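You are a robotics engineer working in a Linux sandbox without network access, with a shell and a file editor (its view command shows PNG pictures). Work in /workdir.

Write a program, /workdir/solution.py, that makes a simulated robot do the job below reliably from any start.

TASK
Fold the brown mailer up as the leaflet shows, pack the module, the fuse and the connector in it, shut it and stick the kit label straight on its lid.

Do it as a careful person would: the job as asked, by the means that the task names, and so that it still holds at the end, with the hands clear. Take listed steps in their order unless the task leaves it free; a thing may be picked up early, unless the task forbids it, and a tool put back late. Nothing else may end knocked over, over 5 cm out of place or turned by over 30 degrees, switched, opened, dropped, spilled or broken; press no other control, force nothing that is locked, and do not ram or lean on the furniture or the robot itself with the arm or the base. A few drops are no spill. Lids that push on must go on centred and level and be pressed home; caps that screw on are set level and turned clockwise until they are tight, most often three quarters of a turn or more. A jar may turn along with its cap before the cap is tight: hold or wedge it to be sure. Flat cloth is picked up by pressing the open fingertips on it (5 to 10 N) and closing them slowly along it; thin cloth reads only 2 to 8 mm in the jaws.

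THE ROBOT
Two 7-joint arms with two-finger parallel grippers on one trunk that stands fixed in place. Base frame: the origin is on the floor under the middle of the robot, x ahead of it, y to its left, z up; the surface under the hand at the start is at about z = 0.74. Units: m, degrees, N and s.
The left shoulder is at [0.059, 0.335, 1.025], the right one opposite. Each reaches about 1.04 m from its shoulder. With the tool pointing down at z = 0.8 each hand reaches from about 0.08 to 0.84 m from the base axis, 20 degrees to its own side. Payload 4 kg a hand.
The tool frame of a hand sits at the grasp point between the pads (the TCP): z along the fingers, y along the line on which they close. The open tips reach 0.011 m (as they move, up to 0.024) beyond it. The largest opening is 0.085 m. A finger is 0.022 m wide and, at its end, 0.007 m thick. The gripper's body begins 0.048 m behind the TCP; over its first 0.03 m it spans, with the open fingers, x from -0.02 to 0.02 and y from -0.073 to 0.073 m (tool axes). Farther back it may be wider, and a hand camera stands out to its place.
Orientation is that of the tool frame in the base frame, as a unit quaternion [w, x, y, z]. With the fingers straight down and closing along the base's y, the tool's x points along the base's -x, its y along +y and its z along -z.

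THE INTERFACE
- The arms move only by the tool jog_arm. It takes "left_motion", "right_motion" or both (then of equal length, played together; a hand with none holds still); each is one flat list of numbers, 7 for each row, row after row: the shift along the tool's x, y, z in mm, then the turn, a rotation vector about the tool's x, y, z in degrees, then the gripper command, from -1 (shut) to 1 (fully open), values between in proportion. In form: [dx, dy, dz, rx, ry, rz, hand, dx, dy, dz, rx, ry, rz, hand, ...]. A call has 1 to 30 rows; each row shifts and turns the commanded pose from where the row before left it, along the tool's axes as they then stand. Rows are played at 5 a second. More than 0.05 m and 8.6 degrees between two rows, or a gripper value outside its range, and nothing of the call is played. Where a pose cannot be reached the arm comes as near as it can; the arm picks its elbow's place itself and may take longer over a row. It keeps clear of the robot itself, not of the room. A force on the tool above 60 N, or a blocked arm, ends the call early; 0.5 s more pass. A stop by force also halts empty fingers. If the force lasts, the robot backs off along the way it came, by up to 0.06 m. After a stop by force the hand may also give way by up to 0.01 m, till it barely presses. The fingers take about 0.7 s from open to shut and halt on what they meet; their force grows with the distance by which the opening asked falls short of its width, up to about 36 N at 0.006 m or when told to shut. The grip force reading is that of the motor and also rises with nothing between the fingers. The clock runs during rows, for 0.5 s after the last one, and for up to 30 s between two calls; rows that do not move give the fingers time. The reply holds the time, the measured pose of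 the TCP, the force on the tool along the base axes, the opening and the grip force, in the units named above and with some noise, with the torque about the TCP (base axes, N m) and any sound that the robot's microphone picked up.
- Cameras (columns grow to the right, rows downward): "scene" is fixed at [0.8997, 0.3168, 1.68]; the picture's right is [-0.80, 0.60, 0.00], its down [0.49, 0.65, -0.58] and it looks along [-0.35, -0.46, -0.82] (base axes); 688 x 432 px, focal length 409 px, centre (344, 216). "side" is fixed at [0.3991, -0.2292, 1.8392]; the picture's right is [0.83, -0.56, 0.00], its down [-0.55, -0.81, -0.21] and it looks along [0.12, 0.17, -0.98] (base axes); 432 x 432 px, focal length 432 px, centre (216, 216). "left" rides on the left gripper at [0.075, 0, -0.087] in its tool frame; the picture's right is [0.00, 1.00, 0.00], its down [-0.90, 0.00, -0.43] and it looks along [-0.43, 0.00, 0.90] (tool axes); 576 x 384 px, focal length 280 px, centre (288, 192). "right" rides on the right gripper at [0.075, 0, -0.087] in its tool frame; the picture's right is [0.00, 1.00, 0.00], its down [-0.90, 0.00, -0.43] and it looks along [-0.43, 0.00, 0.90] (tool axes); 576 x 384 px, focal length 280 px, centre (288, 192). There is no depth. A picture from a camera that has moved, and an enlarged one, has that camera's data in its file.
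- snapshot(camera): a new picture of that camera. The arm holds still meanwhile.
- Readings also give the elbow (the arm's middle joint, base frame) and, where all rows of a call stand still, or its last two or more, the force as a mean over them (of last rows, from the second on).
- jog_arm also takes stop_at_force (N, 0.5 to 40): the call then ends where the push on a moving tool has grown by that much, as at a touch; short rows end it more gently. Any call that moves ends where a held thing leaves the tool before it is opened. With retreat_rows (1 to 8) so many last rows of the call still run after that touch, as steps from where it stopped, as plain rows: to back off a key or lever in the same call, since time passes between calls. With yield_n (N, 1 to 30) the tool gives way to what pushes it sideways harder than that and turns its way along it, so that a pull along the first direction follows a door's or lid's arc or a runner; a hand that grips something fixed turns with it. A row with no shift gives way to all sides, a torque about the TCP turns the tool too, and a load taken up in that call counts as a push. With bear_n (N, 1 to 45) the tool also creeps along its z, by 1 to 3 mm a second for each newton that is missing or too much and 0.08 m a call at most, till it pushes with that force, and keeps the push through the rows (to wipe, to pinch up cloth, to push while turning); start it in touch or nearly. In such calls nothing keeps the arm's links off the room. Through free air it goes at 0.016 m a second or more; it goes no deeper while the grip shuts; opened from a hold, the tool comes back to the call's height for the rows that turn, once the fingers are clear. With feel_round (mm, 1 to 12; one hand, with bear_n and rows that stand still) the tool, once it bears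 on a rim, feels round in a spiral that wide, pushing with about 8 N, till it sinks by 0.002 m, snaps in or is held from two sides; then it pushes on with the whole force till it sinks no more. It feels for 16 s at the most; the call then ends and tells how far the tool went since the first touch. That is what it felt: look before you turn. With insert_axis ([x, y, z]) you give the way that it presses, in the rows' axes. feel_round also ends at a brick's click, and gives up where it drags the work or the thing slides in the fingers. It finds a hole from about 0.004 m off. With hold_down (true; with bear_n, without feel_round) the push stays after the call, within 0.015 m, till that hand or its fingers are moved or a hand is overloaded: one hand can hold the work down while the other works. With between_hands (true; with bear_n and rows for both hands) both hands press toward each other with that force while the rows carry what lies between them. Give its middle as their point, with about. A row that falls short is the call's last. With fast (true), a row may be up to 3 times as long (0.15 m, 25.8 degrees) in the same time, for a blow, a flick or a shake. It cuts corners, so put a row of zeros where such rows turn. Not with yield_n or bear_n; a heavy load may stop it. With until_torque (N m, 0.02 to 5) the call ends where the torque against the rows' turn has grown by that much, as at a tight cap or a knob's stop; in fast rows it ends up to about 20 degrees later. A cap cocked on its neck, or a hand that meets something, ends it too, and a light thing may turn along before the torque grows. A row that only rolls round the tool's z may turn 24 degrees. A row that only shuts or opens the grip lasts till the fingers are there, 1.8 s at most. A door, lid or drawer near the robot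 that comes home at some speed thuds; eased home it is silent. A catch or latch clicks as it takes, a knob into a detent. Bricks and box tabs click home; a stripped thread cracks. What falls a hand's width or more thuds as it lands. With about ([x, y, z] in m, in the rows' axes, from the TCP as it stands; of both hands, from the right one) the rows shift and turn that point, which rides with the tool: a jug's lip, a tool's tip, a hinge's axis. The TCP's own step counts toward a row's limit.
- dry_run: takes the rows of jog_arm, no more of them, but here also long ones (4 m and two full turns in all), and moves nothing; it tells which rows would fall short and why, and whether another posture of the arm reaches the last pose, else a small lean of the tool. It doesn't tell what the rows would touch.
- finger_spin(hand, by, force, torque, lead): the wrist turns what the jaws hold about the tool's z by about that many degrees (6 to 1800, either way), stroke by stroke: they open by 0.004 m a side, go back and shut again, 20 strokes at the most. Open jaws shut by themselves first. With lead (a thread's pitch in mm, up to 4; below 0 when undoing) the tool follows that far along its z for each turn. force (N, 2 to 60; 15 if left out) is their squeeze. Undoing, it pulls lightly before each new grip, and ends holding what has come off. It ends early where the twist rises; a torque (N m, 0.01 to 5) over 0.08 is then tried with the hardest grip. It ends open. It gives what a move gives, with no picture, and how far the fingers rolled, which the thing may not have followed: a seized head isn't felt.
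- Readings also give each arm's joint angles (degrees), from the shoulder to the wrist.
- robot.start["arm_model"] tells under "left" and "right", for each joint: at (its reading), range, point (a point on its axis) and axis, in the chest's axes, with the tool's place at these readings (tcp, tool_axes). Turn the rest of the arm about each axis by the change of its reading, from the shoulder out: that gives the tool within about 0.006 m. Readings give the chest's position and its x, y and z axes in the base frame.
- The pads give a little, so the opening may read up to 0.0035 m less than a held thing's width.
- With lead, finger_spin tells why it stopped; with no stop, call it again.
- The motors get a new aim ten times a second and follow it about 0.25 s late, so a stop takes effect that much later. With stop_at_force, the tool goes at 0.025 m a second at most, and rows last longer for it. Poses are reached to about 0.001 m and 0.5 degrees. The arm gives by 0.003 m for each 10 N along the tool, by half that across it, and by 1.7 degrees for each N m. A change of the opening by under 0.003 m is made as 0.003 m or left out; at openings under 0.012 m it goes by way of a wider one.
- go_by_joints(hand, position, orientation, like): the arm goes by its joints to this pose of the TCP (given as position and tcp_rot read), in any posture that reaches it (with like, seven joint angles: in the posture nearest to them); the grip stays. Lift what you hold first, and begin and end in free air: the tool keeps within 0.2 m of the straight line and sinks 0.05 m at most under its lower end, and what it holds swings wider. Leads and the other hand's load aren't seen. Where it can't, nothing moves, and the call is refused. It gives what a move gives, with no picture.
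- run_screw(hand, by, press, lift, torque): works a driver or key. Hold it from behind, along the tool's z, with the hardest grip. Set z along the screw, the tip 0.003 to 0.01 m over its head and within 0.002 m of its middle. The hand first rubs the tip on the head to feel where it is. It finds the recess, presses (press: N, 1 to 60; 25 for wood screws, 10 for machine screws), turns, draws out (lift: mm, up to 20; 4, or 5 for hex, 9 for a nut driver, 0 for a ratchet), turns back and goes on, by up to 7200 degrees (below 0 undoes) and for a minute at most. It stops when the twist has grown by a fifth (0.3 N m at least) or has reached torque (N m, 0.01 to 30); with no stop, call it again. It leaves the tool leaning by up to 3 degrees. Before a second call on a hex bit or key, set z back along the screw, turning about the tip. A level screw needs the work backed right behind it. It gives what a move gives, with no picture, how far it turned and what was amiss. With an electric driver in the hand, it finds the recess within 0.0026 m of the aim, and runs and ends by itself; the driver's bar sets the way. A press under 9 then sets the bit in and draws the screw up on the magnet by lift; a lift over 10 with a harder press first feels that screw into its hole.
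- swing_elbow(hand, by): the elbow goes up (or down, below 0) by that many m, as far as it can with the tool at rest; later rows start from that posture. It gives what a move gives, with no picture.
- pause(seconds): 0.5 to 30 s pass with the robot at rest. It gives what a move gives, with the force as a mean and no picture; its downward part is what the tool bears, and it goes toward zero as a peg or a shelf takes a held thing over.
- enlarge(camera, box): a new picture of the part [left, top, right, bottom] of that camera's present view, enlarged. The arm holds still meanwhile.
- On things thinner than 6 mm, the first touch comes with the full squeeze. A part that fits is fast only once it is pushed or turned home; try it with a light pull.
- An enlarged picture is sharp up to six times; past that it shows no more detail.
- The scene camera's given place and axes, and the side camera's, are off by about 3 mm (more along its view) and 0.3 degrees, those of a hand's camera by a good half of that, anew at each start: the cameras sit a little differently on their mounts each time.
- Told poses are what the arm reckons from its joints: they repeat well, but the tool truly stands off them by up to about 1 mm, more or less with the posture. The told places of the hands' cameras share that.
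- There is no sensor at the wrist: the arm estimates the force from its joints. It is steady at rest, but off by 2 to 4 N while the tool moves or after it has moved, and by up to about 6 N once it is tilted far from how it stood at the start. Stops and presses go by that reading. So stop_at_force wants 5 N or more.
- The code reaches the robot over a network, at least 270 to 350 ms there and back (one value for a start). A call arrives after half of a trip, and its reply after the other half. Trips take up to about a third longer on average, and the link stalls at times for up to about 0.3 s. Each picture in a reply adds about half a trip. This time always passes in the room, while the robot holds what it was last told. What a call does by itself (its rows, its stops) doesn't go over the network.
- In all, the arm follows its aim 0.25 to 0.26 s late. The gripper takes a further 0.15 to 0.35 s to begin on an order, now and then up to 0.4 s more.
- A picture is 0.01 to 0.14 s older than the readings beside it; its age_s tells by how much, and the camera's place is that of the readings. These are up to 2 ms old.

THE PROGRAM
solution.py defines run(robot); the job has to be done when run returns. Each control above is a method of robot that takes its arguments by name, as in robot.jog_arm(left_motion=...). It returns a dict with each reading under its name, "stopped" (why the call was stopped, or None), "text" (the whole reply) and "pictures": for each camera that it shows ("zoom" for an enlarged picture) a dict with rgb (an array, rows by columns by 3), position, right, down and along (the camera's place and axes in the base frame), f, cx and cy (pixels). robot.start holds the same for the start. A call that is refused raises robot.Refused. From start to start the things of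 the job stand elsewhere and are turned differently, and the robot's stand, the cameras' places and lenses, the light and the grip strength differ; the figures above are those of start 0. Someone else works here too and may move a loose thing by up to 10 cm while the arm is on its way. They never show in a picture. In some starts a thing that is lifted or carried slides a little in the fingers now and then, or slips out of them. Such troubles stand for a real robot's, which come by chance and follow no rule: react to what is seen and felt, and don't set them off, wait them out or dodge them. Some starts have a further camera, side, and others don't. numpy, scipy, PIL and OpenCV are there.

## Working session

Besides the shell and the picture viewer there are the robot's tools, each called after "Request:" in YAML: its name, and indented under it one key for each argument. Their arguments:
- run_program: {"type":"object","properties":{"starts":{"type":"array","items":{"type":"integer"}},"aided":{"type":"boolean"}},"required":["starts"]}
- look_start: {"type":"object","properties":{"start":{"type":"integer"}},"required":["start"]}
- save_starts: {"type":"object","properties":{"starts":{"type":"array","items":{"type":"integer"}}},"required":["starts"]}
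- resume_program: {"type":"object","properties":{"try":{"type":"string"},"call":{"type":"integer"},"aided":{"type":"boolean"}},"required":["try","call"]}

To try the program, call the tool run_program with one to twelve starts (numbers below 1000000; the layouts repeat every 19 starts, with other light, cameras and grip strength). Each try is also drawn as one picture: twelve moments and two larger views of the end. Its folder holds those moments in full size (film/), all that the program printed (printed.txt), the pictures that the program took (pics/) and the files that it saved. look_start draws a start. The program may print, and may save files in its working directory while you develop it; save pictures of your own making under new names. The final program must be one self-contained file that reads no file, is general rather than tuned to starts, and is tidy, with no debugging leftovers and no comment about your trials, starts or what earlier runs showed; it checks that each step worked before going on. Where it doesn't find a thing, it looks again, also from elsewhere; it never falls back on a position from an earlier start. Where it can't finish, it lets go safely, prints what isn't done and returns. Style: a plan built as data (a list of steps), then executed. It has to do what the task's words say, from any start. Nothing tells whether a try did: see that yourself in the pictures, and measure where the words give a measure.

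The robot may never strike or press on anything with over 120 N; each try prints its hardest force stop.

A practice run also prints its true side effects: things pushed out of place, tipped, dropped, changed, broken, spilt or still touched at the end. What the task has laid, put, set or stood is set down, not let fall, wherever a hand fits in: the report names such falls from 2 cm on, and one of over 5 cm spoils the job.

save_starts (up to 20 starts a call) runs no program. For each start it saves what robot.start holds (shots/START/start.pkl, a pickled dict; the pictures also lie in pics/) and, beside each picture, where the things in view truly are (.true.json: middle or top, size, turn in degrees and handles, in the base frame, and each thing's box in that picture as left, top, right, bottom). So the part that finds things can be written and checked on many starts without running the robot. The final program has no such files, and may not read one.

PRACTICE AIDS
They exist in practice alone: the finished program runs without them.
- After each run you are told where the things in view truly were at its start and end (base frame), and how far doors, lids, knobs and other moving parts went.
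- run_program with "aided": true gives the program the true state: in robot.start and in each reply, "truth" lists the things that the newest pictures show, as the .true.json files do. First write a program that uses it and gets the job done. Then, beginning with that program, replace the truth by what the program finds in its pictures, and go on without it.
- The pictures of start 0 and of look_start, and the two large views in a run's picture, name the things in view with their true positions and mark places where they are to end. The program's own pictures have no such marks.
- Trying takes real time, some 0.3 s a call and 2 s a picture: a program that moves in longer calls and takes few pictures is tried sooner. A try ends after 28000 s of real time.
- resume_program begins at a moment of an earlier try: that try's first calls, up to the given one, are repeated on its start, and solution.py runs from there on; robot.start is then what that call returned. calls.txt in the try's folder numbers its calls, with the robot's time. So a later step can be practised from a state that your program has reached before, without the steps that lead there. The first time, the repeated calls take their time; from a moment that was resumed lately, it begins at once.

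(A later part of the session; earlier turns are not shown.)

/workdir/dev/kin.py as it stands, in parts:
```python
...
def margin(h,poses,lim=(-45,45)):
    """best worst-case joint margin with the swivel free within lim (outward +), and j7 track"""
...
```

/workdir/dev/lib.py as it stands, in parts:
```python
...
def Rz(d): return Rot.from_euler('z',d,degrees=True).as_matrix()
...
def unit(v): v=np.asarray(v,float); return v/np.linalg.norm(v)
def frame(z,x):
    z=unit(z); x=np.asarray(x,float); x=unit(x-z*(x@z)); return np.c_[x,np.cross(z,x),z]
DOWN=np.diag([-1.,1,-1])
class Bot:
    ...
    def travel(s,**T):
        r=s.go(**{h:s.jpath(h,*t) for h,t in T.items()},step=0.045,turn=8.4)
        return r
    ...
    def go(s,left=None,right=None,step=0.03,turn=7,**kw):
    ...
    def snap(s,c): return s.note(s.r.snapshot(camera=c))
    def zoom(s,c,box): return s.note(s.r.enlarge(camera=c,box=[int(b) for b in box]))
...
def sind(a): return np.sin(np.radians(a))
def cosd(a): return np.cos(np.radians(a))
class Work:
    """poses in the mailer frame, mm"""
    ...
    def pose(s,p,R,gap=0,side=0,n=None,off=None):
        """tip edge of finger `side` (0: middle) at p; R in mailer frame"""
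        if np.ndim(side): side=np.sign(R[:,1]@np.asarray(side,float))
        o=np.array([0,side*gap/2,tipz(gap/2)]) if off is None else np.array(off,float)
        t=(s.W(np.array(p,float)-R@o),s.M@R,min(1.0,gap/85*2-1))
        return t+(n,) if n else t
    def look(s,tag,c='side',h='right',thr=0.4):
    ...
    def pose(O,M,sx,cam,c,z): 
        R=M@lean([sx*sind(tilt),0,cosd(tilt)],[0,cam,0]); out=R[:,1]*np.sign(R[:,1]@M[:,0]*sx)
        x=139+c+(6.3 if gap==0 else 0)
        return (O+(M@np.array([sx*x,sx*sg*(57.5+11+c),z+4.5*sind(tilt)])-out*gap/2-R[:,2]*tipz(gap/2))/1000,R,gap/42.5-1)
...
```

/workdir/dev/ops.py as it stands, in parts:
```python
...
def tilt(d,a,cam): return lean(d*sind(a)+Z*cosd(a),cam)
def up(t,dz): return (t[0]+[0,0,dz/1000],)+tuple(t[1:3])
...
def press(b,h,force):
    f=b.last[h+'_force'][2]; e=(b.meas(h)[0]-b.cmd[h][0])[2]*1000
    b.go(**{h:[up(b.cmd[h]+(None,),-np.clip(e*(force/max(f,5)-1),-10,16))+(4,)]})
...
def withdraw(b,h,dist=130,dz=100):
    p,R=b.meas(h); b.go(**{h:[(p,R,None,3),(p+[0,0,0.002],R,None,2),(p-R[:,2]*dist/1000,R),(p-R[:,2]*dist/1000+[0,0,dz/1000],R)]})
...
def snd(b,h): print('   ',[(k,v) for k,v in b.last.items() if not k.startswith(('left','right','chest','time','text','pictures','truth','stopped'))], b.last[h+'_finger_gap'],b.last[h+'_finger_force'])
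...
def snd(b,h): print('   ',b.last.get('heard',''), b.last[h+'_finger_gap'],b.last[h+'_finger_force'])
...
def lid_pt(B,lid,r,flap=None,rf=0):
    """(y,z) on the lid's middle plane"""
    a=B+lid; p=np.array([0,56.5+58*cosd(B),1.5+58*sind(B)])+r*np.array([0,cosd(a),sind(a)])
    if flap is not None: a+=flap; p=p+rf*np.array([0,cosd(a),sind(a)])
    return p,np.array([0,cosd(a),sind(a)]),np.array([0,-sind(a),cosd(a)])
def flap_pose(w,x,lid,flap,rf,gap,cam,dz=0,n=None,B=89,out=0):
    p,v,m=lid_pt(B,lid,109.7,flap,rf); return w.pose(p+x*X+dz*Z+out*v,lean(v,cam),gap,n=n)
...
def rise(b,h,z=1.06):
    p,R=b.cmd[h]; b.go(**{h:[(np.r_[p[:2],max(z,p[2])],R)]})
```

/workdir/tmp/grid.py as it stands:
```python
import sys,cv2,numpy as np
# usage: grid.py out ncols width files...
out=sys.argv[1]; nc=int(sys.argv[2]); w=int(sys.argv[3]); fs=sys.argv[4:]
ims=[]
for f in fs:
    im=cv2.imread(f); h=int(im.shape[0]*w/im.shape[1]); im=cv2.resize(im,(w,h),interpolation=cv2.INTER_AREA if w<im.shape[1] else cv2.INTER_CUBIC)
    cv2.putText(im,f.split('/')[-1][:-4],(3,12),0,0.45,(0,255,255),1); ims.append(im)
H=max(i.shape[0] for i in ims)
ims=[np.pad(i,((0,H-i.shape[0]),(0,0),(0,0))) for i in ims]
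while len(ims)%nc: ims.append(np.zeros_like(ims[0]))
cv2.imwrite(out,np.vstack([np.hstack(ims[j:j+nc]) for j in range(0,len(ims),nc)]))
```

```bash
cd /workdir; grep -n "" runs/059_start12/calls.txt | sed -n '303,340p' | cut -d: -f2- | tr '\n' ';'; cat >> dev/ops.py <<'EOF'
def strip_hold(b,w,h,sx,force=25):
    R=tilt(sx*X,30,sx*X)
    G=lambda z,n=None,out=0:w.pose([sx*(93.5+out),0,z],R,85,n=n)
    b.travel(**{h:G(260,out=60)}); b.go(**{h:[G(90,out=10),G(66,3),G(52,4)]}); press(b,h,force); w.look('strip')
    return G
def tuck(w,l,f,lam,gap,r=33,out=0,n=None,x=0):
    """front finger's inner tip edge on the flap's outer face"""
    p,v,m=lid_pt(90,l,109.7,f,r); R=tilt(-Y,lam,X)
    k=max(0,-(m@(-Y*cosd(lam)-Z*sind(lam)))*-1)
    return w.pose(p-m*(1.5+out+6.3*k)+x*X,R,gap,-Y,n)
EOF
cat > solution.py <<'EOF'
import sys; sys.path.insert(0,'/workdir/dev')
from ops import *
def run(robot):
    b=Bot(robot); b.snap('scene')
    w=Work(b); P=w.pose; w.look('start')
    h,o='left','right'
    H=strip_hold(b,w,o,-1); b.snap('scene')
    G=lambda lid,fl,gap=0,out=0,n=None:flap_pose(w,25,lid,fl,12,gap,X,0,n,out=out)
    for l0,f0,l1,f1 in((-3,0,-6,20),(-6,20,-12,45),(-12,45,-15,72)):
        b.go(**{h:[G(l,f) for l,f in np.linspace((l0,f0),(l1,f1),6)[1:]]}); w.look(f1)
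    robot.pause(seconds=5); b.snap('scene')
    b.go(**{h:[G(l,f) for l,f in np.linspace((-15,72),(-5,44),6)[1:]]+[G(-5,44,24,n=5),G(-5,44,24,60)]}); w.look('free'); b.snap('scene')
    T=lambda *a,**k:tuck(w,*a,**k)
    b.go(left=[up(b.cmd[h]+(None,),40),up(T(-4,42,0,42),50),T(-4,42,0,42,out=6)]); w.look('over')
    K=np.array([(-4,42,0),(5,70,0),(20,85,0),(35,95,3),(48,104,15),(58,110,23),(64,111,29),(70,110,33)],float)
    for k0,k1 in zip(K,K[1:]):
        b.go(left=[T(*k,42) for k in np.linspace(k0,k1,5)[1:]]); w.look(k1.tolist()); snd(b,h)
    b.snap('scene'); b.snap('left')
EOF
```

```text
303 637.0 s jog_arm;304 638.5 s jog_arm;305 638.8 s snapshot;306 639.3 s snapshot;307 643.7 s jog_arm;308 644.1 s snapshot;309 650.3 s jog_arm;310 650.6 s snapshot;311 655.5 s jog_arm;312 655.8 s snapshot;313 659.6 s jog_arm;314 661.3 s jog_arm;315 663.7 s jog_arm;316 664.0 s snapshot;317 666.7 s jog_arm;318 667.1 s snapshot;319 669.9 s jog_arm;320 670.4 s snapshot;321 677.5 s pause;322 680.3 s jog_arm;323 680.6 s snapshot;324 686.0 s jog_arm;325 686.3 s snapshot;326 686.8 s snapshot;327 688.8 s jog_arm;328 689.1 s snapshot;329 691.1 s jog_arm;330 691.4 s snapshot;331 693.6 s jog_arm;332 694.1 s snapshot;333 700.1 s pause;334 700.4 s snapshot;335 704.6 s jog_arm;336 705.0 s snapshot;337 705.5 s snapshot;
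```

Request:
resume_program:
  try: "059_start12"
  call: 324
  aided: true

```text
start 12: the program ran to its end; ended at 737 s after 36 calls; force stops 0; side effects: bx box flap is still touched; bx box left side is still touched; bx box left roll is still touched; picture: runs/060_start12/film.png
truly, at the start (base frame, m): brown mailer middle [0.342, 0.019, 0.741], turned -81.0 degrees; module middle [0.39, 0.364, 0.749], turned -174.0 degrees; brown mailer inside top [0.346, 0.02, 0.743], turned -81.0 degrees; fuse middle [0.551, 0.325, 0.75], turned 159.0 degrees; connector middle [0.47, 0.302, 0.751], turned -73.0 degrees; kit label middle [0.293, -0.362, 0.815], turned -51.0 degrees; brown mailer right outer wall middle [0.361, -0.099, 0.741], turned to -0.0 degrees (shut 90.0, open 0.0); brown mailer right back ear middle [0.443, -0.078, 0.741], turned to 0.0 degrees (shut 90.0, open 0.0); brown mailer back wall middle [0.427, 0.033, 0.741], turned to -0.0 degrees (shut 90.0, open 0.0); brown mailer right wall top middle [0.366, -0.131, 0.741], turned to 0.0 degrees (shut 90.0, open 0.0); brown mailer right front ear middle [0.277, -0.105, 0.741], turned to -0.0 degrees (shut 90.0, open 0.0); brown mailer front wall middle [0.258, 0.006, 0.741], turned to 0.0 degrees (shut 90.0, open 0.0); brown mailer right inner wall middle [0.371, -0.162, 0.741], turned to 0.0 degrees (shut 90.0, open 0.0); masking tape middle [0.797, 0.385, 0.752], turned -82.0 degrees; brown mailer right lid wing middle [0.526, -0.053, 0.741], turned to 0.0 degrees (shut 90.0, open 0.0); brown mailer lid middle [0.509, 0.046, 0.741], turned to -0.0 degrees (shut 90.0, open 0.0)
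truly, at the end (base frame, m): brown mailer middle [0.428, 0.006, 0.741], turned 92.0 degrees; kit label middle [0.293, -0.362, 0.815], turned -51.0 degrees; brown mailer left wall top middle [0.431, -0.081, 0.799], turned to 93.3 degrees (shut 90.0, open 0.0); brown mailer left lid wing middle [0.432, -0.073, 0.791], turned to 91.7 degrees (shut 90.0, open 0.0); brown mailer left outer wall middle [0.432, -0.084, 0.771], turned to 90.4 degrees (shut 90.0, open 0.0); brown mailer tuck flap middle [0.486, 0.008, 0.801], turned to 80.0 degrees (shut 90.0, open 0.0); brown mailer lid middle [0.423, 0.006, 0.812], turned to 78.7 degrees (shut 90.0, open 0.0); brown mailer front wall middle [0.484, 0.008, 0.77], turned to 90.6 degrees (shut 90.0, open 0.0); brown mailer right lid wing middle [0.426, 0.085, 0.791], turned to 91.7 degrees (shut 90.0, open 0.0); brown mailer right wall top middle [0.425, 0.094, 0.799], turned to 93.5 degrees (shut 90.0, open 0.0); brown mailer right front ear middle [0.456, 0.095, 0.769], turned to 89.5 degrees (shut 90.0, open 0.0); brown mailer right inner wall middle [0.425, 0.09, 0.771], turned to 85.8 degrees (shut 90.0, open 0.0); brown mailer back wall middle [0.371, 0.004, 0.771], turned to 88.2 degrees (shut 90.0, open 0.0); brown mailer right outer wall middle [0.424, 0.097, 0.771], turned to 89.5 degrees (shut 90.0, open 0.0); label feeder middle [0.331, -0.332, 0.777], turned -51.0 degrees; leaflet middle [0.744, 0.001, 0.873], turned -90.0 degrees
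truly, parts that move: brown mailer right outer wall turns from 90 (shut) to 0 (open) degrees: -0 at the start, -0 to 89.5 on the way, 89.5 at the end; brown mailer right back ear turns from 90 (shut) to 0 (open) degrees: 0 at the start, 0 to 0 on the way, 0 at the end; brown mailer back wall turns from 90 (shut) to 0 (open) degrees: -0 at the start, -0 to 90.7 on the way, 88.2 at the end; brown mailer right wall top turns from 90 (shut) to 0 (open) degrees: 0 at the start, 0 to 93.6 on the way, 93.5 at the end; brown mailer right front ear turns from 90 (shut) to 0 (open) degrees: -0 at the start, -0 to 89.5 on the way, 89.5 at the end; brown mailer front wall turns from 90 (shut) to 0 (open) degrees: 0 at the start, 0 to 90.6 on the way, 90.6 at the end; brown mailer right inner wall turns from 90 (shut) to 0 (open) degrees: 0 at the start, 0 to 85.8 on the way, 85.8 at the end; brown mailer right lid wing turns from 90 (shut) to 0 (open) degrees: 0 at the start, 0 to 91.7 on the way, 91.7 at the end
start l:F[0,0,1]e[0,0,-1] r:F[-2,-3,0]e[-1,1,-2] L=-4 RwW=92 LwW=92 LWT=93 LOW=90 LBE=90 LIW=86 LFE=90 RWT=94 at=(431,4,91,0)
strip r:F[-3,1,23]e[0,0,10] FW=90 at=(431,4,90,0)
20 TF=17 at=(430,5,91,0)
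45 l:F[1,-1,4]e[0,-1,0] TF=41 L=-9
72 TF=69 L=-12
free TF=39 BW=89 L=-4
over l:F[0,1,0]e[0,0,-1]
[5.0,70.0,0.0] l:F[0,0,5]e[0,0,0] TF=48 L=13 BW=91
     0.0422 0.0
[20.0,85.0,0.0] TF=62 L=27
     0.0425 1.1
[35.0,95.0,3.0] l:F[0,-3,6]e[0,-3,2] r:F[-3,0,20]e[0,0,8] TF=70 L=42
     0.0433 2.4
[48.0,104.0,15.0] l:F[1,-6,6]e[0,-4,2] TF=79 L=57
     0.0433 2.4
[58.0,110.0,23.0] TF=83 L=67 at=(429,6,92,0)
     0.0433 2.5
[64.0,111.0,29.0] l:F[1,-3,3]e[2,-4,1] TF=84 L=73 at=(428,6,92,0)
     0.0433 2.8
[70.0,110.0,33.0] TF=80 L=79 FW=91
     0.0433 2.5
```

```bash
cd /workdir; cd runs/060_start12/pics; ls | tail -22; cd /workdir; python tmp/grid.py tmp/a.png 3 600 $(ls runs/060_start12/pics/*scene.png | tail -4) $(ls runs/060_start12/pics/*left.png | tail -1) $(ls runs/060_start12/pics/*side.png | tail -1)
```

```text
404_scene.json
404_scene.png
406_side.json
406_side.png
408_side.json
408_side.png
410_side.json
410_side.png
412_side.json
412_side.png
414_side.json
414_side.png
416_side.json
416_side.png
418_side.json
418_side.png
420_side.json
420_side.png
421_scene.json
421_scene.png
422_left.json
422_left.png
```

View /workdir/tmp/a.png

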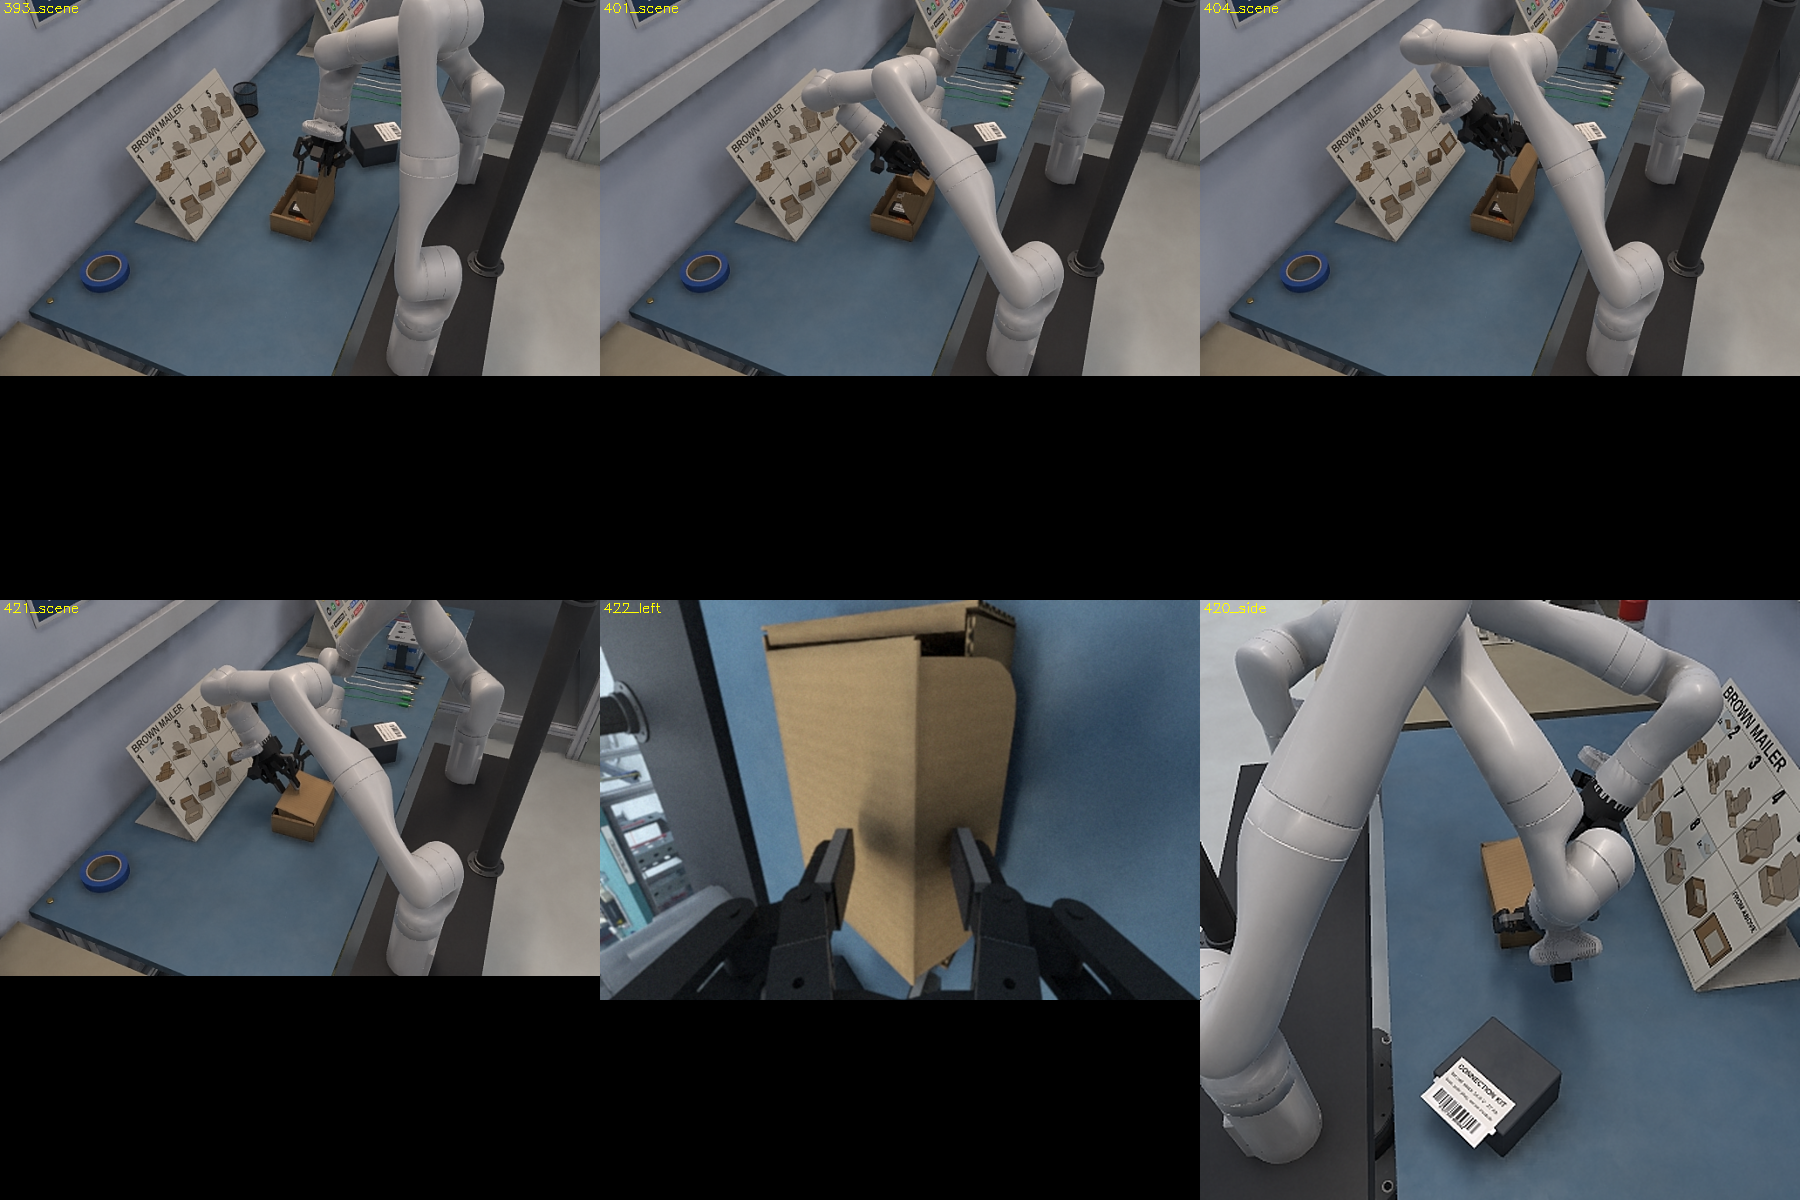

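```bash
cd /workdir; sed -n '325,345p' runs/060_start12/calls.txt | tr '\n' ';'; cat > solution.py <<'EOF'
import sys; sys.path.insert(0,'/workdir/dev')
from ops import *
def run(robot):
    b=Bot(robot); b.snap('scene')
    w=Work(b); P=w.pose; w.look('start')
    h,o='left','right'
    T=lambda l,f,lam,r,gap,**k:tuck(w,l,f,lam,gap,r,**k)
    b.go(left=[up(b.cmd[h]+(None,),40),up(T(-4,40,0,47,50),50),T(-4,40,0,47,50,out=6)]); w.look('over')
    K=np.array([(-4,40,0,47),(12,52,0,46),(24,66,0,44),(30,82,0,42),(36,98,0,40),(44,112,10,38),(56,117,24,37),(64,118,30,37),(70,116,33,37)],float)
    for k0,k1 in zip(K,K[1:]):
        b.go(left=[T(*k,50) for k in np.linspace(k0,k1,5)[1:]]); w.look(k1.tolist()); snd(b,h)
    b.snap('scene'); b.snap('left')
EOF
```

```text
325 686.3 s snapshot;326 686.8 s snapshot;327 692.5 s jog_arm;328 695.9 s jog_arm;329 697.7 s jog_arm;330 698.0 s snapshot;331 698.5 s snapshot;332 700.5 s jog_arm;333 700.8 s snapshot;334 702.8 s jog_arm;335 703.1 s snapshot;336 705.1 s jog_arm;337 705.4 s snapshot;338 711.5 s pause;339 711.8 s snapshot;340 715.7 s jog_arm;341 716.0 s snapshot;342 716.5 s snapshot;343 719.5 s jog_arm;344 719.8 s snapshot;345 721.6 s jog_arm;
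```

Request:
resume_program:
  try: "060_start12"
  call: 340
  aided: true

```text
start 12: the program ran to its end; ended at 739 s after 22 calls; force stops 0; side effects: bx box lid is still touched; bx box flap is still touched; bx box left side is still touched; bx box left roll is still touched; picture: runs/061_start12/film.png
truly, at the start (base frame, m): brown mailer middle [0.342, 0.019, 0.741], turned -81.0 degrees; module middle [0.39, 0.364, 0.749], turned -174.0 degrees; brown mailer inside top [0.346, 0.02, 0.743], turned -81.0 degrees; fuse middle [0.551, 0.325, 0.75], turned 159.0 degrees; connector middle [0.47, 0.302, 0.751], turned -73.0 degrees; kit label middle [0.293, -0.362, 0.815], turned -51.0 degrees; brown mailer right outer wall middle [0.361, -0.099, 0.741], turned to -0.0 degrees (shut 90.0, open 0.0); brown mailer right back ear middle [0.443, -0.078, 0.741], turned to 0.0 degrees (shut 90.0, open 0.0); brown mailer back wall middle [0.427, 0.033, 0.741], turned to -0.0 degrees (shut 90.0, open 0.0); brown mailer right wall top middle [0.366, -0.131, 0.741], turned to 0.0 degrees (shut 90.0, open 0.0); brown mailer right front ear middle [0.277, -0.105, 0.741], turned to -0.0 degrees (shut 90.0, open 0.0); brown mailer front wall middle [0.258, 0.006, 0.741], turned to 0.0 degrees (shut 90.0, open 0.0); brown mailer right inner wall middle [0.371, -0.162, 0.741], turned to 0.0 degrees (shut 90.0, open 0.0); masking tape middle [0.797, 0.385, 0.752], turned -82.0 degrees; brown mailer right lid wing middle [0.526, -0.053, 0.741], turned to 0.0 degrees (shut 90.0, open 0.0); brown mailer lid middle [0.509, 0.046, 0.741], turned to -0.0 degrees (shut 90.0, open 0.0)
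truly, at the end (base frame, m): brown mailer middle [0.43, 0.006, 0.741], turned 91.0 degrees; module middle [0.43, 0.006, 0.752], turned -179.0 degrees; connector middle [0.428, 0.06, 0.754], turned 1.0 degrees; kit label middle [0.293, -0.362, 0.815], turned -51.0 degrees; brown mailer tuck flap middle [0.474, 0.006, 0.823], turned to 113.8 degrees (shut 90.0, open 0.0); brown mailer left wall top middle [0.432, -0.081, 0.799], turned to 93.3 degrees (shut 90.0, open 0.0); brown mailer left lid wing middle [0.436, -0.073, 0.805], turned to 91.7 degrees (shut 90.0, open 0.0); brown mailer left outer wall middle [0.432, -0.085, 0.771], turned to 90.4 degrees (shut 90.0, open 0.0); brown mailer left inner wall middle [0.432, -0.078, 0.77], turned to 85.9 degrees (shut 90.0, open 0.0); brown mailer lid middle [0.424, 0.005, 0.824], turned to 62.4 degrees (shut 90.0, open 0.0); brown mailer front wall middle [0.486, 0.007, 0.77], turned to 90.3 degrees (shut 90.0, open 0.0); brown mailer right lid wing middle [0.433, 0.084, 0.805], turned to 91.7 degrees (shut 90.0, open 0.0); brown mailer right wall top middle [0.428, 0.093, 0.799], turned to 93.6 degrees (shut 90.0, open 0.0); brown mailer right front ear middle [0.46, 0.094, 0.769], turned to 89.5 degrees (shut 90.0, open 0.0); brown mailer right inner wall middle [0.428, 0.089, 0.771], turned to 85.7 degrees (shut 90.0, open 0.0); brown mailer back wall middle [0.374, 0.004, 0.771], turned to 91.3 degrees (shut 90.0, open 0.0)
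truly, parts that move: brown mailer right outer wall turns from 90 (shut) to 0 (open) degrees: -0 at the start, -0 to 89.5 on the way, 89.5 at the end; brown mailer right back ear turns from 90 (shut) to 0 (open) degrees: 0 at the start, 0 to 89.5 on the way, 89.5 at the end; brown mailer back wall turns from 90 (shut) to 0 (open) degrees: -0 at the start, -0 to 91.3 on the way, 91.3 at the end; brown mailer right wall top turns from 90 (shut) to 0 (open) degrees: 0 at the start, 0 to 93.6 on the way, 93.6 at the end; brown mailer right front ear turns from 90 (shut) to 0 (open) degrees: -0 at the start, -0 to 89.5 on the way, 89.5 at the end; brown mailer front wall turns from 90 (shut) to 0 (open) degrees: 0 at the start, 0 to 90.3 on the way, 90.3 at the end; brown mailer right inner wall turns from 90 (shut) to 0 (open) degrees: 0 at the start, 0 to 85.7 on the way, 85.7 at the end; brown mailer right lid wing turns from 90 (shut) to 0 (open) degrees: 0 at the start, 0 to 91.7 on the way, 91.7 at the end
start l:F[1,1,3]e[0,1,-1] r:F[-3,1,21]e[0,-1,9] LWT=93 LOW=90 LIW=86 LwW=92 TF=39 FW=90 BW=89 L=-4 RwW=92 RIW=86 at=(430,5,91,0)
over l:F[0,1,0]e[0,0,-1]
[12.0,52.0,0.0,46.0] l:F[-1,0,3]e[1,0,-1] TF=48 L=12 BW=91 RWT=94
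     0.05 0.4
[24.0,66.0,0.0,44.0] l:F[0,1,6]e[1,0,0] TF=65 L=23
     0.0503 1.5
[30.0,82.0,0.0,42.0] TF=80 L=29
     0.0503 1.6
[36.0,98.0,0.0,40.0] l:F[-1,-2,4]e[1,-1,1] TF=95 L=34
     0.0507 1.8
[44.0,112.0,10.0,38.0] TF=109 L=41
     0.0503 1.1
[56.0,117.0,24.0,37.0] TF=115 L=48
     0.0507 1.7
[64.0,118.0,30.0,37.0] l:F[2,1,5]e[1,-1,1] TF=116 L=55
     0.0514 2.9
[70.0,116.0,33.0,37.0] TF=114 L=62 RFE=90 at=(430,6,91,0)
     0.0514 3.1
```

```bash
cd /workdir; sed -n '341,364p' runs/061_start12/calls.txt | tr '\n' ';'; cat >> dev/ops.py <<'EOF'
def tuck2(w,l,f,r,rb,n=None,x=0):
    p,v,m=lid_pt(90,l,109.7,f,r); Pf=p-1.5*m; p,v,m=lid_pt(90,l,109.7-rb); Pb=p-1.5*m; d=Pb-Pf
    lam=np.degrees(np.arctan2(d[2],d[1]))
    return w.pose(Pf+x*X,tilt(-Y,lam,X),np.linalg.norm(d),-Y,n)
def lid_push(w,l,rb,lam,gap,dz=0,n=None):
    p,v,m=lid_pt(90,l,109.7-rb); return w.pose(p-1.5*m+dz*Z,tilt(-Y,lam,X),gap,Y,n)
EOF
cat > solution.py <<'EOF'
import sys; sys.path.insert(0,'/workdir/dev')
from ops import *
def run(robot):
    b=Bot(robot); b.snap('scene')
    w=Work(b); P=w.pose; w.look('start')
    h,o='left','right'
    K=np.array([(44,112,38,45),(56,114,33,36),(64,114,29,33),(72,109,26,33)],float)
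    for k0,k1 in zip(K,K[1:]):
        b.go(left=[tuck2(w,*k) for k in np.linspace(k0,k1,5)[1:]]); w.look(k1.tolist()); snd(b,h)
    b.snap('left')
    K=np.array([(72,33,28,36),(73,33,20,56),(80,33,10,66),(90,33,3,66)],float)
    for k0,k1 in zip(K,K[1:]):
        b.go(left=[lid_push(w,*k) for k in np.linspace(k0,k1,6)[1:]]); w.look(k1.tolist()); snd(b,h)
    b.go(left=[lid_push(w,90,33,3,66,-5,4)]); w.look('press'); snd(b,h)
    robot.pause(seconds=6); w.look('held')
    b.go(left=[lid_push(w,90,33,3,66,10,4),lid_push(w,90,33,3,66,100)]); w.look('free'); snd(b,h)
    withdraw(b,'right',60); robot.pause(seconds=10); w.look('later')
    b.snap('scene'); b.snap('left')
EOF
```

```text
341 716.0 s snapshot;342 716.5 s snapshot;343 719.5 s jog_arm;344 719.8 s snapshot;345 722.4 s jog_arm;346 722.8 s snapshot;347 724.6 s jog_arm;348 724.9 s snapshot;349 726.8 s jog_arm;350 727.1 s snapshot;351 728.9 s jog_arm;352 729.3 s snapshot;353 731.0 s jog_arm;354 731.4 s snapshot;355 733.2 s jog_arm;356 733.5 s snapshot;357 735.4 s jog_arm;358 735.7 s snapshot;359 737.5 s jog_arm;360 737.9 s snapshot;361 738.4 s snapshot;362 739.0 s snapshot;
```

Request:
resume_program:
  try: "061_start12"
  call: 353
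  aided: true

```text
start 12: the program ran to its end; ended at 774 s after 26 calls; force stops 0; side effects: none; picture: runs/062_start12/film.png
truly, at the start (base frame, m): brown mailer middle [0.342, 0.019, 0.741], turned -81.0 degrees; module middle [0.39, 0.364, 0.749], turned -174.0 degrees; brown mailer inside top [0.346, 0.02, 0.743], turned -81.0 degrees; fuse middle [0.551, 0.325, 0.75], turned 159.0 degrees; connector middle [0.47, 0.302, 0.751], turned -73.0 degrees; kit label middle [0.293, -0.362, 0.815], turned -51.0 degrees; brown mailer right outer wall middle [0.361, -0.099, 0.741], turned to -0.0 degrees (shut 90.0, open 0.0); brown mailer right back ear middle [0.443, -0.078, 0.741], turned to 0.0 degrees (shut 90.0, open 0.0); brown mailer back wall middle [0.427, 0.033, 0.741], turned to -0.0 degrees (shut 90.0, open 0.0); brown mailer right wall top middle [0.366, -0.131, 0.741], turned to 0.0 degrees (shut 90.0, open 0.0); brown mailer right front ear middle [0.277, -0.105, 0.741], turned to -0.0 degrees (shut 90.0, open 0.0); brown mailer front wall middle [0.258, 0.006, 0.741], turned to 0.0 degrees (shut 90.0, open 0.0); brown mailer right inner wall middle [0.371, -0.162, 0.741], turned to 0.0 degrees (shut 90.0, open 0.0); masking tape middle [0.797, 0.385, 0.752], turned -82.0 degrees; brown mailer right lid wing middle [0.526, -0.053, 0.741], turned to 0.0 degrees (shut 90.0, open 0.0); brown mailer lid middle [0.509, 0.046, 0.741], turned to -0.0 degrees (shut 90.0, open 0.0)
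truly, at the end (base frame, m): brown mailer middle [0.43, 0.006, 0.741], turned 91.0 degrees; kit label middle [0.293, -0.362, 0.815], turned -51.0 degrees; brown mailer lid middle [0.43, 0.006, 0.797], turned to 91.3 degrees (shut 90.0, open 0.0); brown mailer front wall middle [0.487, 0.007, 0.77], turned to 89.3 degrees (shut 90.0, open 0.0); brown mailer tuck flap middle [0.484, 0.007, 0.769], turned to 88.3 degrees (shut 90.0, open 0.0); brown mailer right wall top middle [0.429, 0.094, 0.799], turned to 93.5 degrees (shut 90.0, open 0.0); brown mailer left wall top middle [0.432, -0.082, 0.799], turned to 93.3 degrees (shut 90.0, open 0.0); brown mailer right lid wing middle [0.428, 0.085, 0.776], turned to 91.6 degrees (shut 90.0, open 0.0); brown mailer left lid wing middle [0.432, -0.073, 0.776], turned to 91.7 degrees (shut 90.0, open 0.0); brown mailer right front ear middle [0.461, 0.094, 0.769], turned to 89.5 degrees (shut 90.0, open 0.0); brown mailer right inner wall middle [0.429, 0.09, 0.771], turned to 85.7 degrees (shut 90.0, open 0.0); brown mailer left inner wall middle [0.432, -0.078, 0.771], turned to 86.0 degrees (shut 90.0, open 0.0); brown mailer right outer wall middle [0.429, 0.097, 0.771], turned to 89.5 degrees (shut 90.0, open 0.0); brown mailer left outer wall middle [0.432, -0.085, 0.771], turned to 89.5 degrees (shut 90.0, open 0.0); brown mailer back wall middle [0.375, 0.005, 0.771], turned to 91.1 degrees (shut 90.0, open 0.0); leaflet middle [0.744, 0.001, 0.873], turned -90.0 degrees
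truly, parts that move: brown mailer right outer wall turns from 90 (shut) to 0 (open) degrees: -0 at the start, -0 to 89.5 on the way, 89.5 at the end; brown mailer right back ear turns from 90 (shut) to 0 (open) degrees: 0 at the start, 0 to 0 on the way, 0 at the end; brown mailer back wall turns from 90 (shut) to 0 (open) degrees: -0 at the start, -0 to 91.3 on the way, 91.1 at the end; brown mailer right wall top turns from 90 (shut) to 0 (open) degrees: 0 at the start, 0 to 93.6 on the way, 93.5 at the end; brown mailer right front ear turns from 90 (shut) to 0 (open) degrees: -0 at the start, -0 to 89.5 on the way, 89.5 at the end; brown mailer front wall turns from 90 (shut) to 0 (open) degrees: 0 at the start, 0 to 90.3 on the way, 89.3 at the end; brown mailer right inner wall turns from 90 (shut) to 0 (open) degrees: 0 at the start, 0 to 85.7 on the way, 85.7 at the end; brown mailer right lid wing turns from 90 (shut) to 0 (open) degrees: 0 at the start, 0 to 91.7 on the way, 91.6 at the end
start l:F[0,-1,3]e[1,-1,0] r:F[-3,0,21]e[0,-1,8] LWT=93 TF=109 LwW=92 LOW=90 LIW=86 L=41 LBE=90 RwW=92 FW=90 RWT=94 BW=91 at=(430,5,91,0)
[56.0,114.0,33.0,36.0] l:F[0,3,3]e[1,1,-1] TF=115 L=53
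     0.0414 5.2
[64.0,114.0,29.0,33.0] TF=113 L=61 RFE=90 at=(430,6,91,0)
     0.0385 3.6
[72.0,109.0,26.0,33.0] TF=108 L=69
     0.0385 4.8
[73.0,33.0,20.0,56.0] TF=102 L=72 RIW=86 ROW=90
     0.0555 0.0
[80.0,33.0,10.0,66.0] TF=99 L=78
     0.0648 0.5
[90.0,33.0,3.0,66.0] TF=90 FW=89 L=90
     0.0648 0.9
press l:F[0,2,6]e[1,0,2] TF=88 L=91
     0.0651 1.7
held
free l:F[0,1,1]e[1,0,-1]
     0.0673 0.1
later r:F[-2,-2,1]e[-1,1,-1]
```

```bash
cd /workdir; tail -3 runs/062_start12/calls.txt; cat > solution.py <<'EOF'
import sys; sys.path.insert(0,'/workdir/dev')
from ops import *
def run(robot):
    b=Bot(robot); rise(b,'left'); rise(b,'right')
    b.travel(left=(np.array([0.42,0.3,1.05]),DOWN@Rz(180),1)); b.snap('scene'); b.snap('side')
    for k in('kit label','label feeder'): print(b.truth[k])
    t=b.truth['kit label']; c=np.array(t['centre']); a=np.array([cosd(t['yaw']),sind(t['yaw']),0]); n=np.cross(Z,a)
    print(a,n)
    b.travel(right=(c+[0,0,0.12],frame(-Z,n),1)); b.snap('right')
    b.travel(right=(c+[0,0,0.05]-a*0.10,tilt(-a,55,Z),1)); b.snap('right'); b.zoom('right',[150,60,426,244])
    b.snap('scene'); b.snap('side')
EOF
```

```text
377 772.7 s snapshot
378 773.2 s snapshot
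379 773.7 s snapshot
```

Request:
resume_program:
  try: "062_start12"
  call: 378
  aided: true

```text
start 12: the program ran to its end; ended at 800 s after 13 calls; force stops 0; side effects: none; picture: runs/063_start12/film.png
truly, at the start (base frame, m): brown mailer middle [0.342, 0.019, 0.741], turned -81.0 degrees; module middle [0.39, 0.364, 0.749], turned -174.0 degrees; brown mailer inside top [0.346, 0.02, 0.743], turned -81.0 degrees; fuse middle [0.551, 0.325, 0.75], turned 159.0 degrees; connector middle [0.47, 0.302, 0.751], turned -73.0 degrees; kit label middle [0.293, -0.362, 0.815], turned -51.0 degrees; brown mailer right outer wall middle [0.361, -0.099, 0.741], turned to -0.0 degrees (shut 90.0, open 0.0); brown mailer right back ear middle [0.443, -0.078, 0.741], turned to 0.0 degrees (shut 90.0, open 0.0); brown mailer back wall middle [0.427, 0.033, 0.741], turned to -0.0 degrees (shut 90.0, open 0.0); brown mailer right wall top middle [0.366, -0.131, 0.741], turned to 0.0 degrees (shut 90.0, open 0.0); brown mailer right front ear middle [0.277, -0.105, 0.741], turned to -0.0 degrees (shut 90.0, open 0.0); brown mailer front wall middle [0.258, 0.006, 0.741], turned to 0.0 degrees (shut 90.0, open 0.0); brown mailer right inner wall middle [0.371, -0.162, 0.741], turned to 0.0 degrees (shut 90.0, open 0.0); masking tape middle [0.797, 0.385, 0.752], turned -82.0 degrees; brown mailer right lid wing middle [0.526, -0.053, 0.741], turned to 0.0 degrees (shut 90.0, open 0.0); brown mailer lid middle [0.509, 0.046, 0.741], turned to -0.0 degrees (shut 90.0, open 0.0)
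truly, at the end (base frame, m): brown mailer middle [0.43, 0.006, 0.741], turned 91.0 degrees; kit label middle [0.293, -0.362, 0.815], turned -51.0 degrees; label feeder middle [0.331, -0.332, 0.777], turned -51.0 degrees; brown mailer left wall top middle [0.432, -0.082, 0.799], turned to 93.3 degrees (shut 90.0, open 0.0); brown mailer left outer wall middle [0.432, -0.085, 0.771], turned to 89.5 degrees (shut 90.0, open 0.0); brown mailer left inner wall middle [0.432, -0.078, 0.771], turned to 86.0 degrees (shut 90.0, open 0.0); brown mailer left lid wing middle [0.432, -0.073, 0.776], turned to 91.7 degrees (shut 90.0, open 0.0); brown mailer right wall top middle [0.429, 0.094, 0.799], turned to 93.5 degrees (shut 90.0, open 0.0); brown mailer back wall middle [0.375, 0.005, 0.771], turned to 91.1 degrees (shut 90.0, open 0.0); brown mailer right outer wall middle [0.429, 0.097, 0.771], turned to 89.5 degrees (shut 90.0, open 0.0); brown mailer right lid wing middle [0.428, 0.085, 0.776], turned to 91.6 degrees (shut 90.0, open 0.0); brown mailer right inner wall middle [0.429, 0.09, 0.771], turned to 85.7 degrees (shut 90.0, open 0.0); brown mailer lid middle [0.43, 0.006, 0.797], turned to 91.3 degrees (shut 90.0, open 0.0); green plug middle [0.306, -0.638, 0.746], turned -90.0 degrees; brown mailer tuck flap middle [0.484, 0.007, 0.769], turned to 88.3 degrees (shut 90.0, open 0.0); brown mailer front wall middle [0.487, 0.007, 0.77], turned to 89.3 degrees (shut 90.0, open 0.0)
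truly, parts that move: brown mailer right outer wall turns from 90 (shut) to 0 (open) degrees: -0 at the start, -0 to 89.5 on the way, 89.5 at the end; brown mailer right back ear turns from 90 (shut) to 0 (open) degrees: 0 at the start, 0 to 0 on the way, 0 at the end; brown mailer back wall turns from 90 (shut) to 0 (open) degrees: -0 at the start, -0 to 91.3 on the way, 91.1 at the end; brown mailer right wall top turns from 90 (shut) to 0 (open) degrees: 0 at the start, 0 to 93.6 on the way, 93.5 at the end; brown mailer right front ear turns from 90 (shut) to 0 (open) degrees: -0 at the start, -0 to 89.5 on the way, 89.5 at the end; brown mailer front wall turns from 90 (shut) to 0 (open) degrees: 0 at the start, 0 to 90.3 on the way, 89.3 at the end; brown mailer right inner wall turns from 90 (shut) to 0 (open) degrees: 0 at the start, 0 to 85.7 on the way, 85.7 at the end; brown mailer right lid wing turns from 90 (shut) to 0 (open) degrees: 0 at the start, 0 to 91.7 on the way, 91.6 at the end
commanded poses NOT restored 3.5400000000000205 [  0.4837   0.0067   0.9152   0.4333  -0.1268   0.9551 773.2   ]
{'name': 'kit label', 'centre': [0.293, -0.362, 0.815], 'size': [0.09, 0.07, 0.0], 'yaw': -51.0, 'tilt': 0, 'foot_top_z': [0.815, 0.816]}
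{'name': 'label feeder', 'centre': [0.331, -0.332, 0.777], 'size': [0.12, 0.118, 0.075], 'yaw': -51.0, 'tilt': 0, 'foot_top_z': [0.74, 0.815]}
[ 0.6293 -0.7771  0.    ] [ 0.7771  0.6293 -0.    ]
```

```bash
cd /workdir; ls runs/063_start12/pics/*.png | tail -8; python tmp/grid.py tmp/a.png 3 620 $(ls runs/063_start12/pics/*.png | tail -6)
```

```text
runs/063_start12/pics/447_scene.png
runs/063_start12/pics/451_scene.png
runs/063_start12/pics/452_side.png
runs/063_start12/pics/454_right.png
runs/063_start12/pics/457_right.png
runs/063_start12/pics/458_zoom.png
runs/063_start12/pics/459_scene.png
runs/063_start12/pics/460_side.png
```

View /workdir/tmp/a.png

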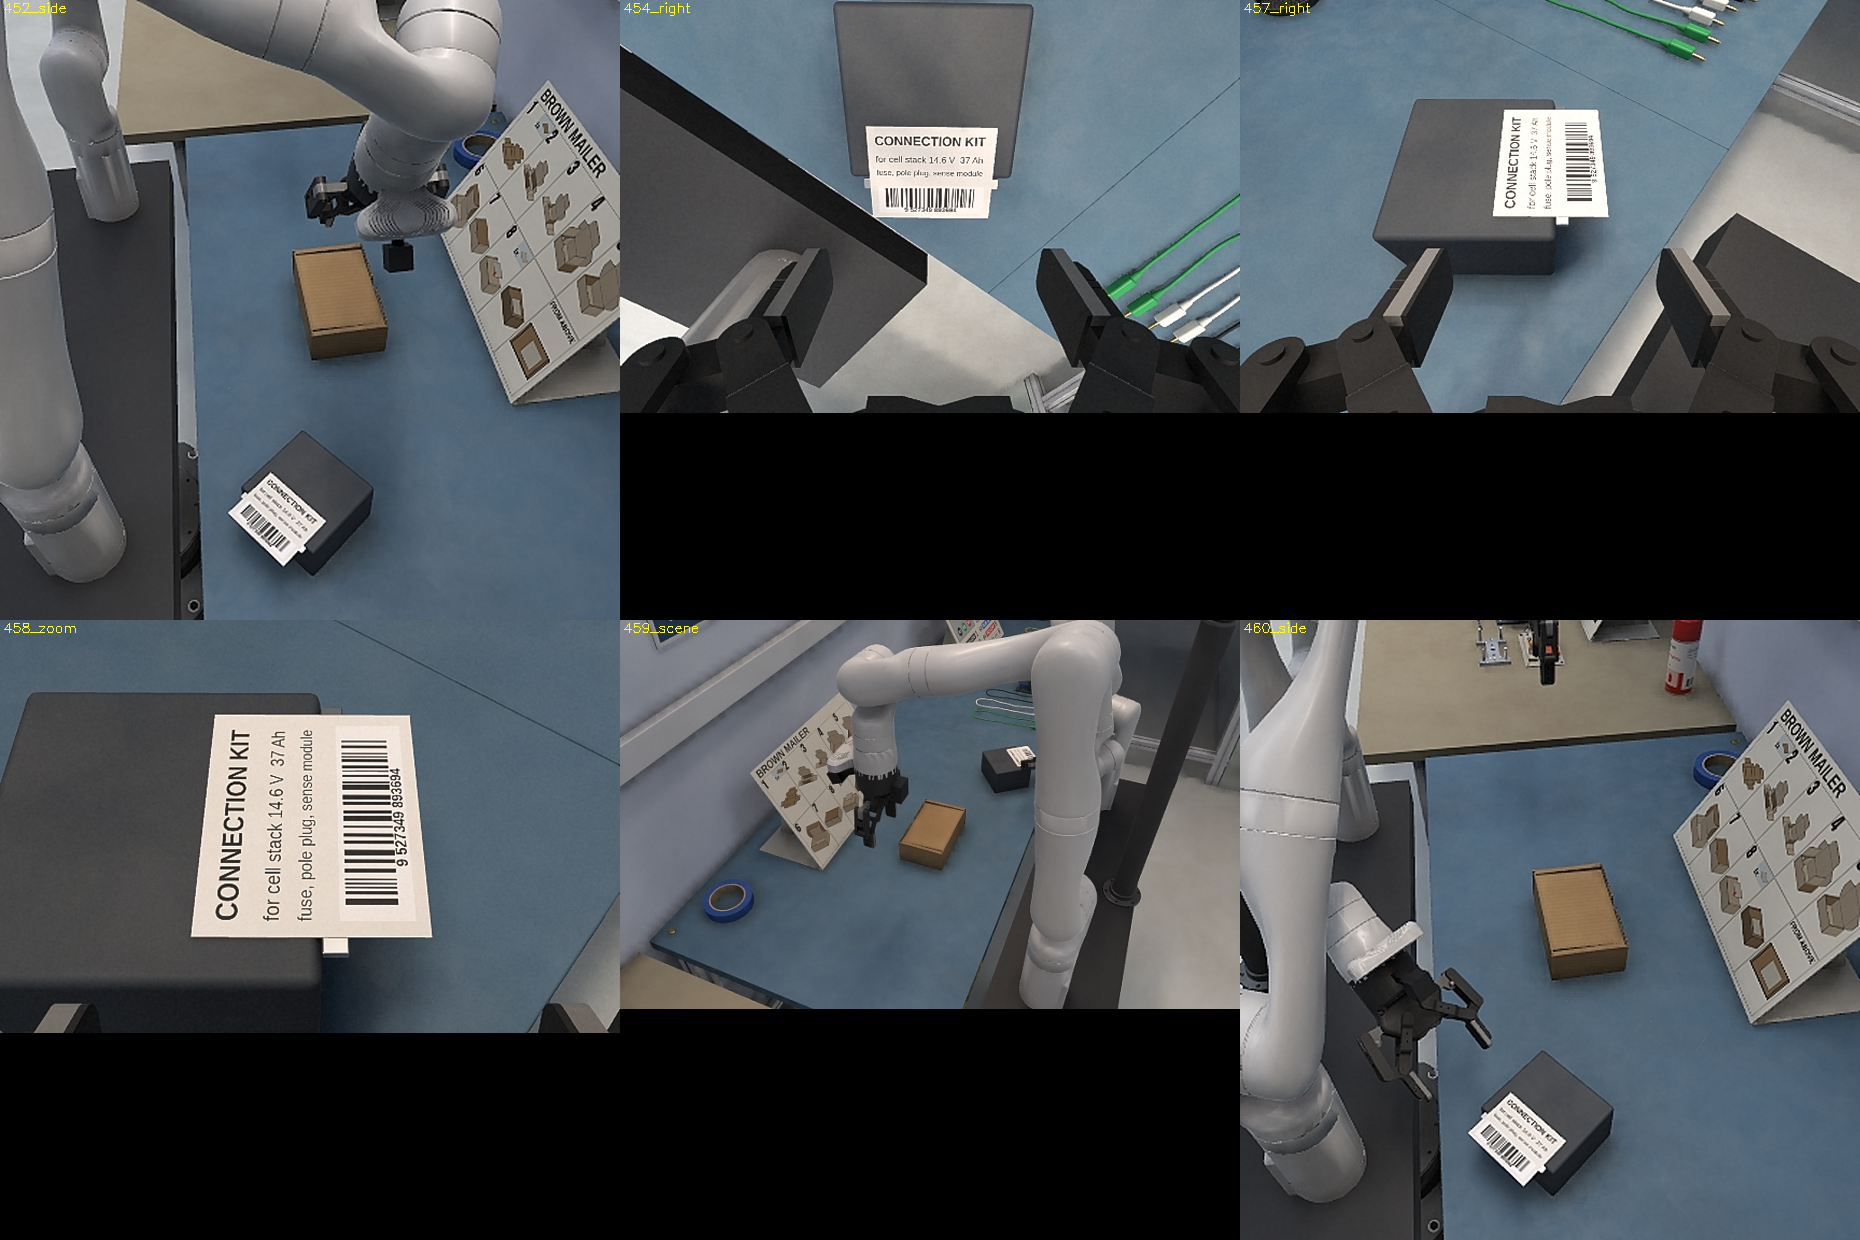

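```bash
cd /workdir; cat > tmp/lab.py <<'EOF'
import sys; sys.path.insert(0,'/workdir/dev')
from ops import *; import kin,glob
for s in range(19):
    T={}
    for f in glob.glob(f'/workdir/shots/{s}/pics/*.true.json'):
        for t in json.load(open(f))['things']: T[t['name']]=t
    if 'kit label' not in T: print(s,'none'); continue
    t=T['kit label']; c=np.array(t['centre']); a=np.array([cosd(t['yaw']),sind(t['yaw']),0]); n=np.cross(Z,a)
    out=[]
    for nm,d,p in(('+a',a,c+a*0.025-n*0.023),('diag',unit(a-n),c+a*0.03-n*0.023),('-n',-n,c-n*0.02),('-diag',unit(-a-n),c-a*0.03-n*0.023),('-a',-a,c-a*0.025-n*0.023)):
        ok=''
        for lam in (20,30,40,50,60,70,80):
            R=tilt(d,lam,np.cross(Z,d)); m,j=kin.margin('right',[(p-R[:,2]*0.024,R)],(-60,60)); ok+='#' if m>10 else '+' if m>2 else '.'
        out.append(nm+' '+ok)
    print(s,c[:2],t['yaw'],*out)
EOF
python tmp/lab.py
```

```text
0 [ 0.488 -0.445] -123.0 +a ####### diag #+....+ -n #+..... -diag ####### -a #######
1 [ 0.311 -0.339] -78.0 +a ####### diag ...++## -n ....... -diag ......+ -a +++####
2 [ 0.569 -0.433] -128.0 +a ####### diag ##++..+ -n ####++# -diag ####### -a ####+..
3 [ 0.495 -0.454] -119.0 +a ####### diag ##++.++ -n #+..... -diag ####### -a #######
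4 [ 0.461 -0.242] -92.0 +a ####### diag #+....+ -n #...... -diag ####### -a #######
5 [ 0.458 -0.321] -124.0 +a ####### diag +...... -n #++..++ -diag ####### -a #####+.
6 [ 0.522 -0.324] -66.0 +a ######+ diag ####### -n ##+.... -diag ##+.... -a #######
7 [ 0.525 -0.259] -78.0 +a ####### diag ####### -n #+..... -diag ####### -a #######
8 [ 0.518 -0.344] -63.0 +a #####+. diag ####### -n ##+...+ -diag #+..... -a #######
9 [ 0.324 -0.421] -55.0 +a ######+ diag ####### -n ....++# -diag ....... -a .......
10 [ 0.512 -0.43 ] -110.0 +a ####### diag ###++## -n #+..... -diag ####### -a #######
11 [ 0.421 -0.346] -105.0 +a ####### diag +.....+ -n +...... -diag ####### -a #######
12 [ 0.293 -0.362] -51.0 +a ####### diag ####### -n .....++ -diag ....... -a ......+
13 [ 0.444 -0.363] -94.0 +a ####### diag ##+++## -n +...... -diag #++++## -a #######
14 [ 0.447 -0.357] -109.0 +a ####### diag +...... -n +...... -diag ####### -a #######
15 [ 0.437 -0.381] -82.0 +a ####### diag ####### -n +...... -diag +...... -a #######
16 [ 0.28  -0.229] -113.0 +a ......+ diag ....... -n .....+# -diag ####### -a #######
17 [ 0.44 -0.45] -125.0 +a ####### diag +...... -n +...... -diag ####### -a #######
18 [ 0.728 -0.336] -80.0 +a ##..... diag ####### -n ####### -diag ####### -a #######/workdir/dev/kin.py:19: RuntimeWarning: invalid value encountered in arccos
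  q=np.c_[-np.degrees(np.arctan2(u[:,1],u[:,0])),np.degrees(np.arccos(u[:,2])),-ang(a2,a4,u),np.degrees(np.arccos((u*f).sum(1))),-ang(a4,a6,f),np.degrees(np.arccos(f@z)),ang(a6,-R[:,1]+0*a6,z)]
```

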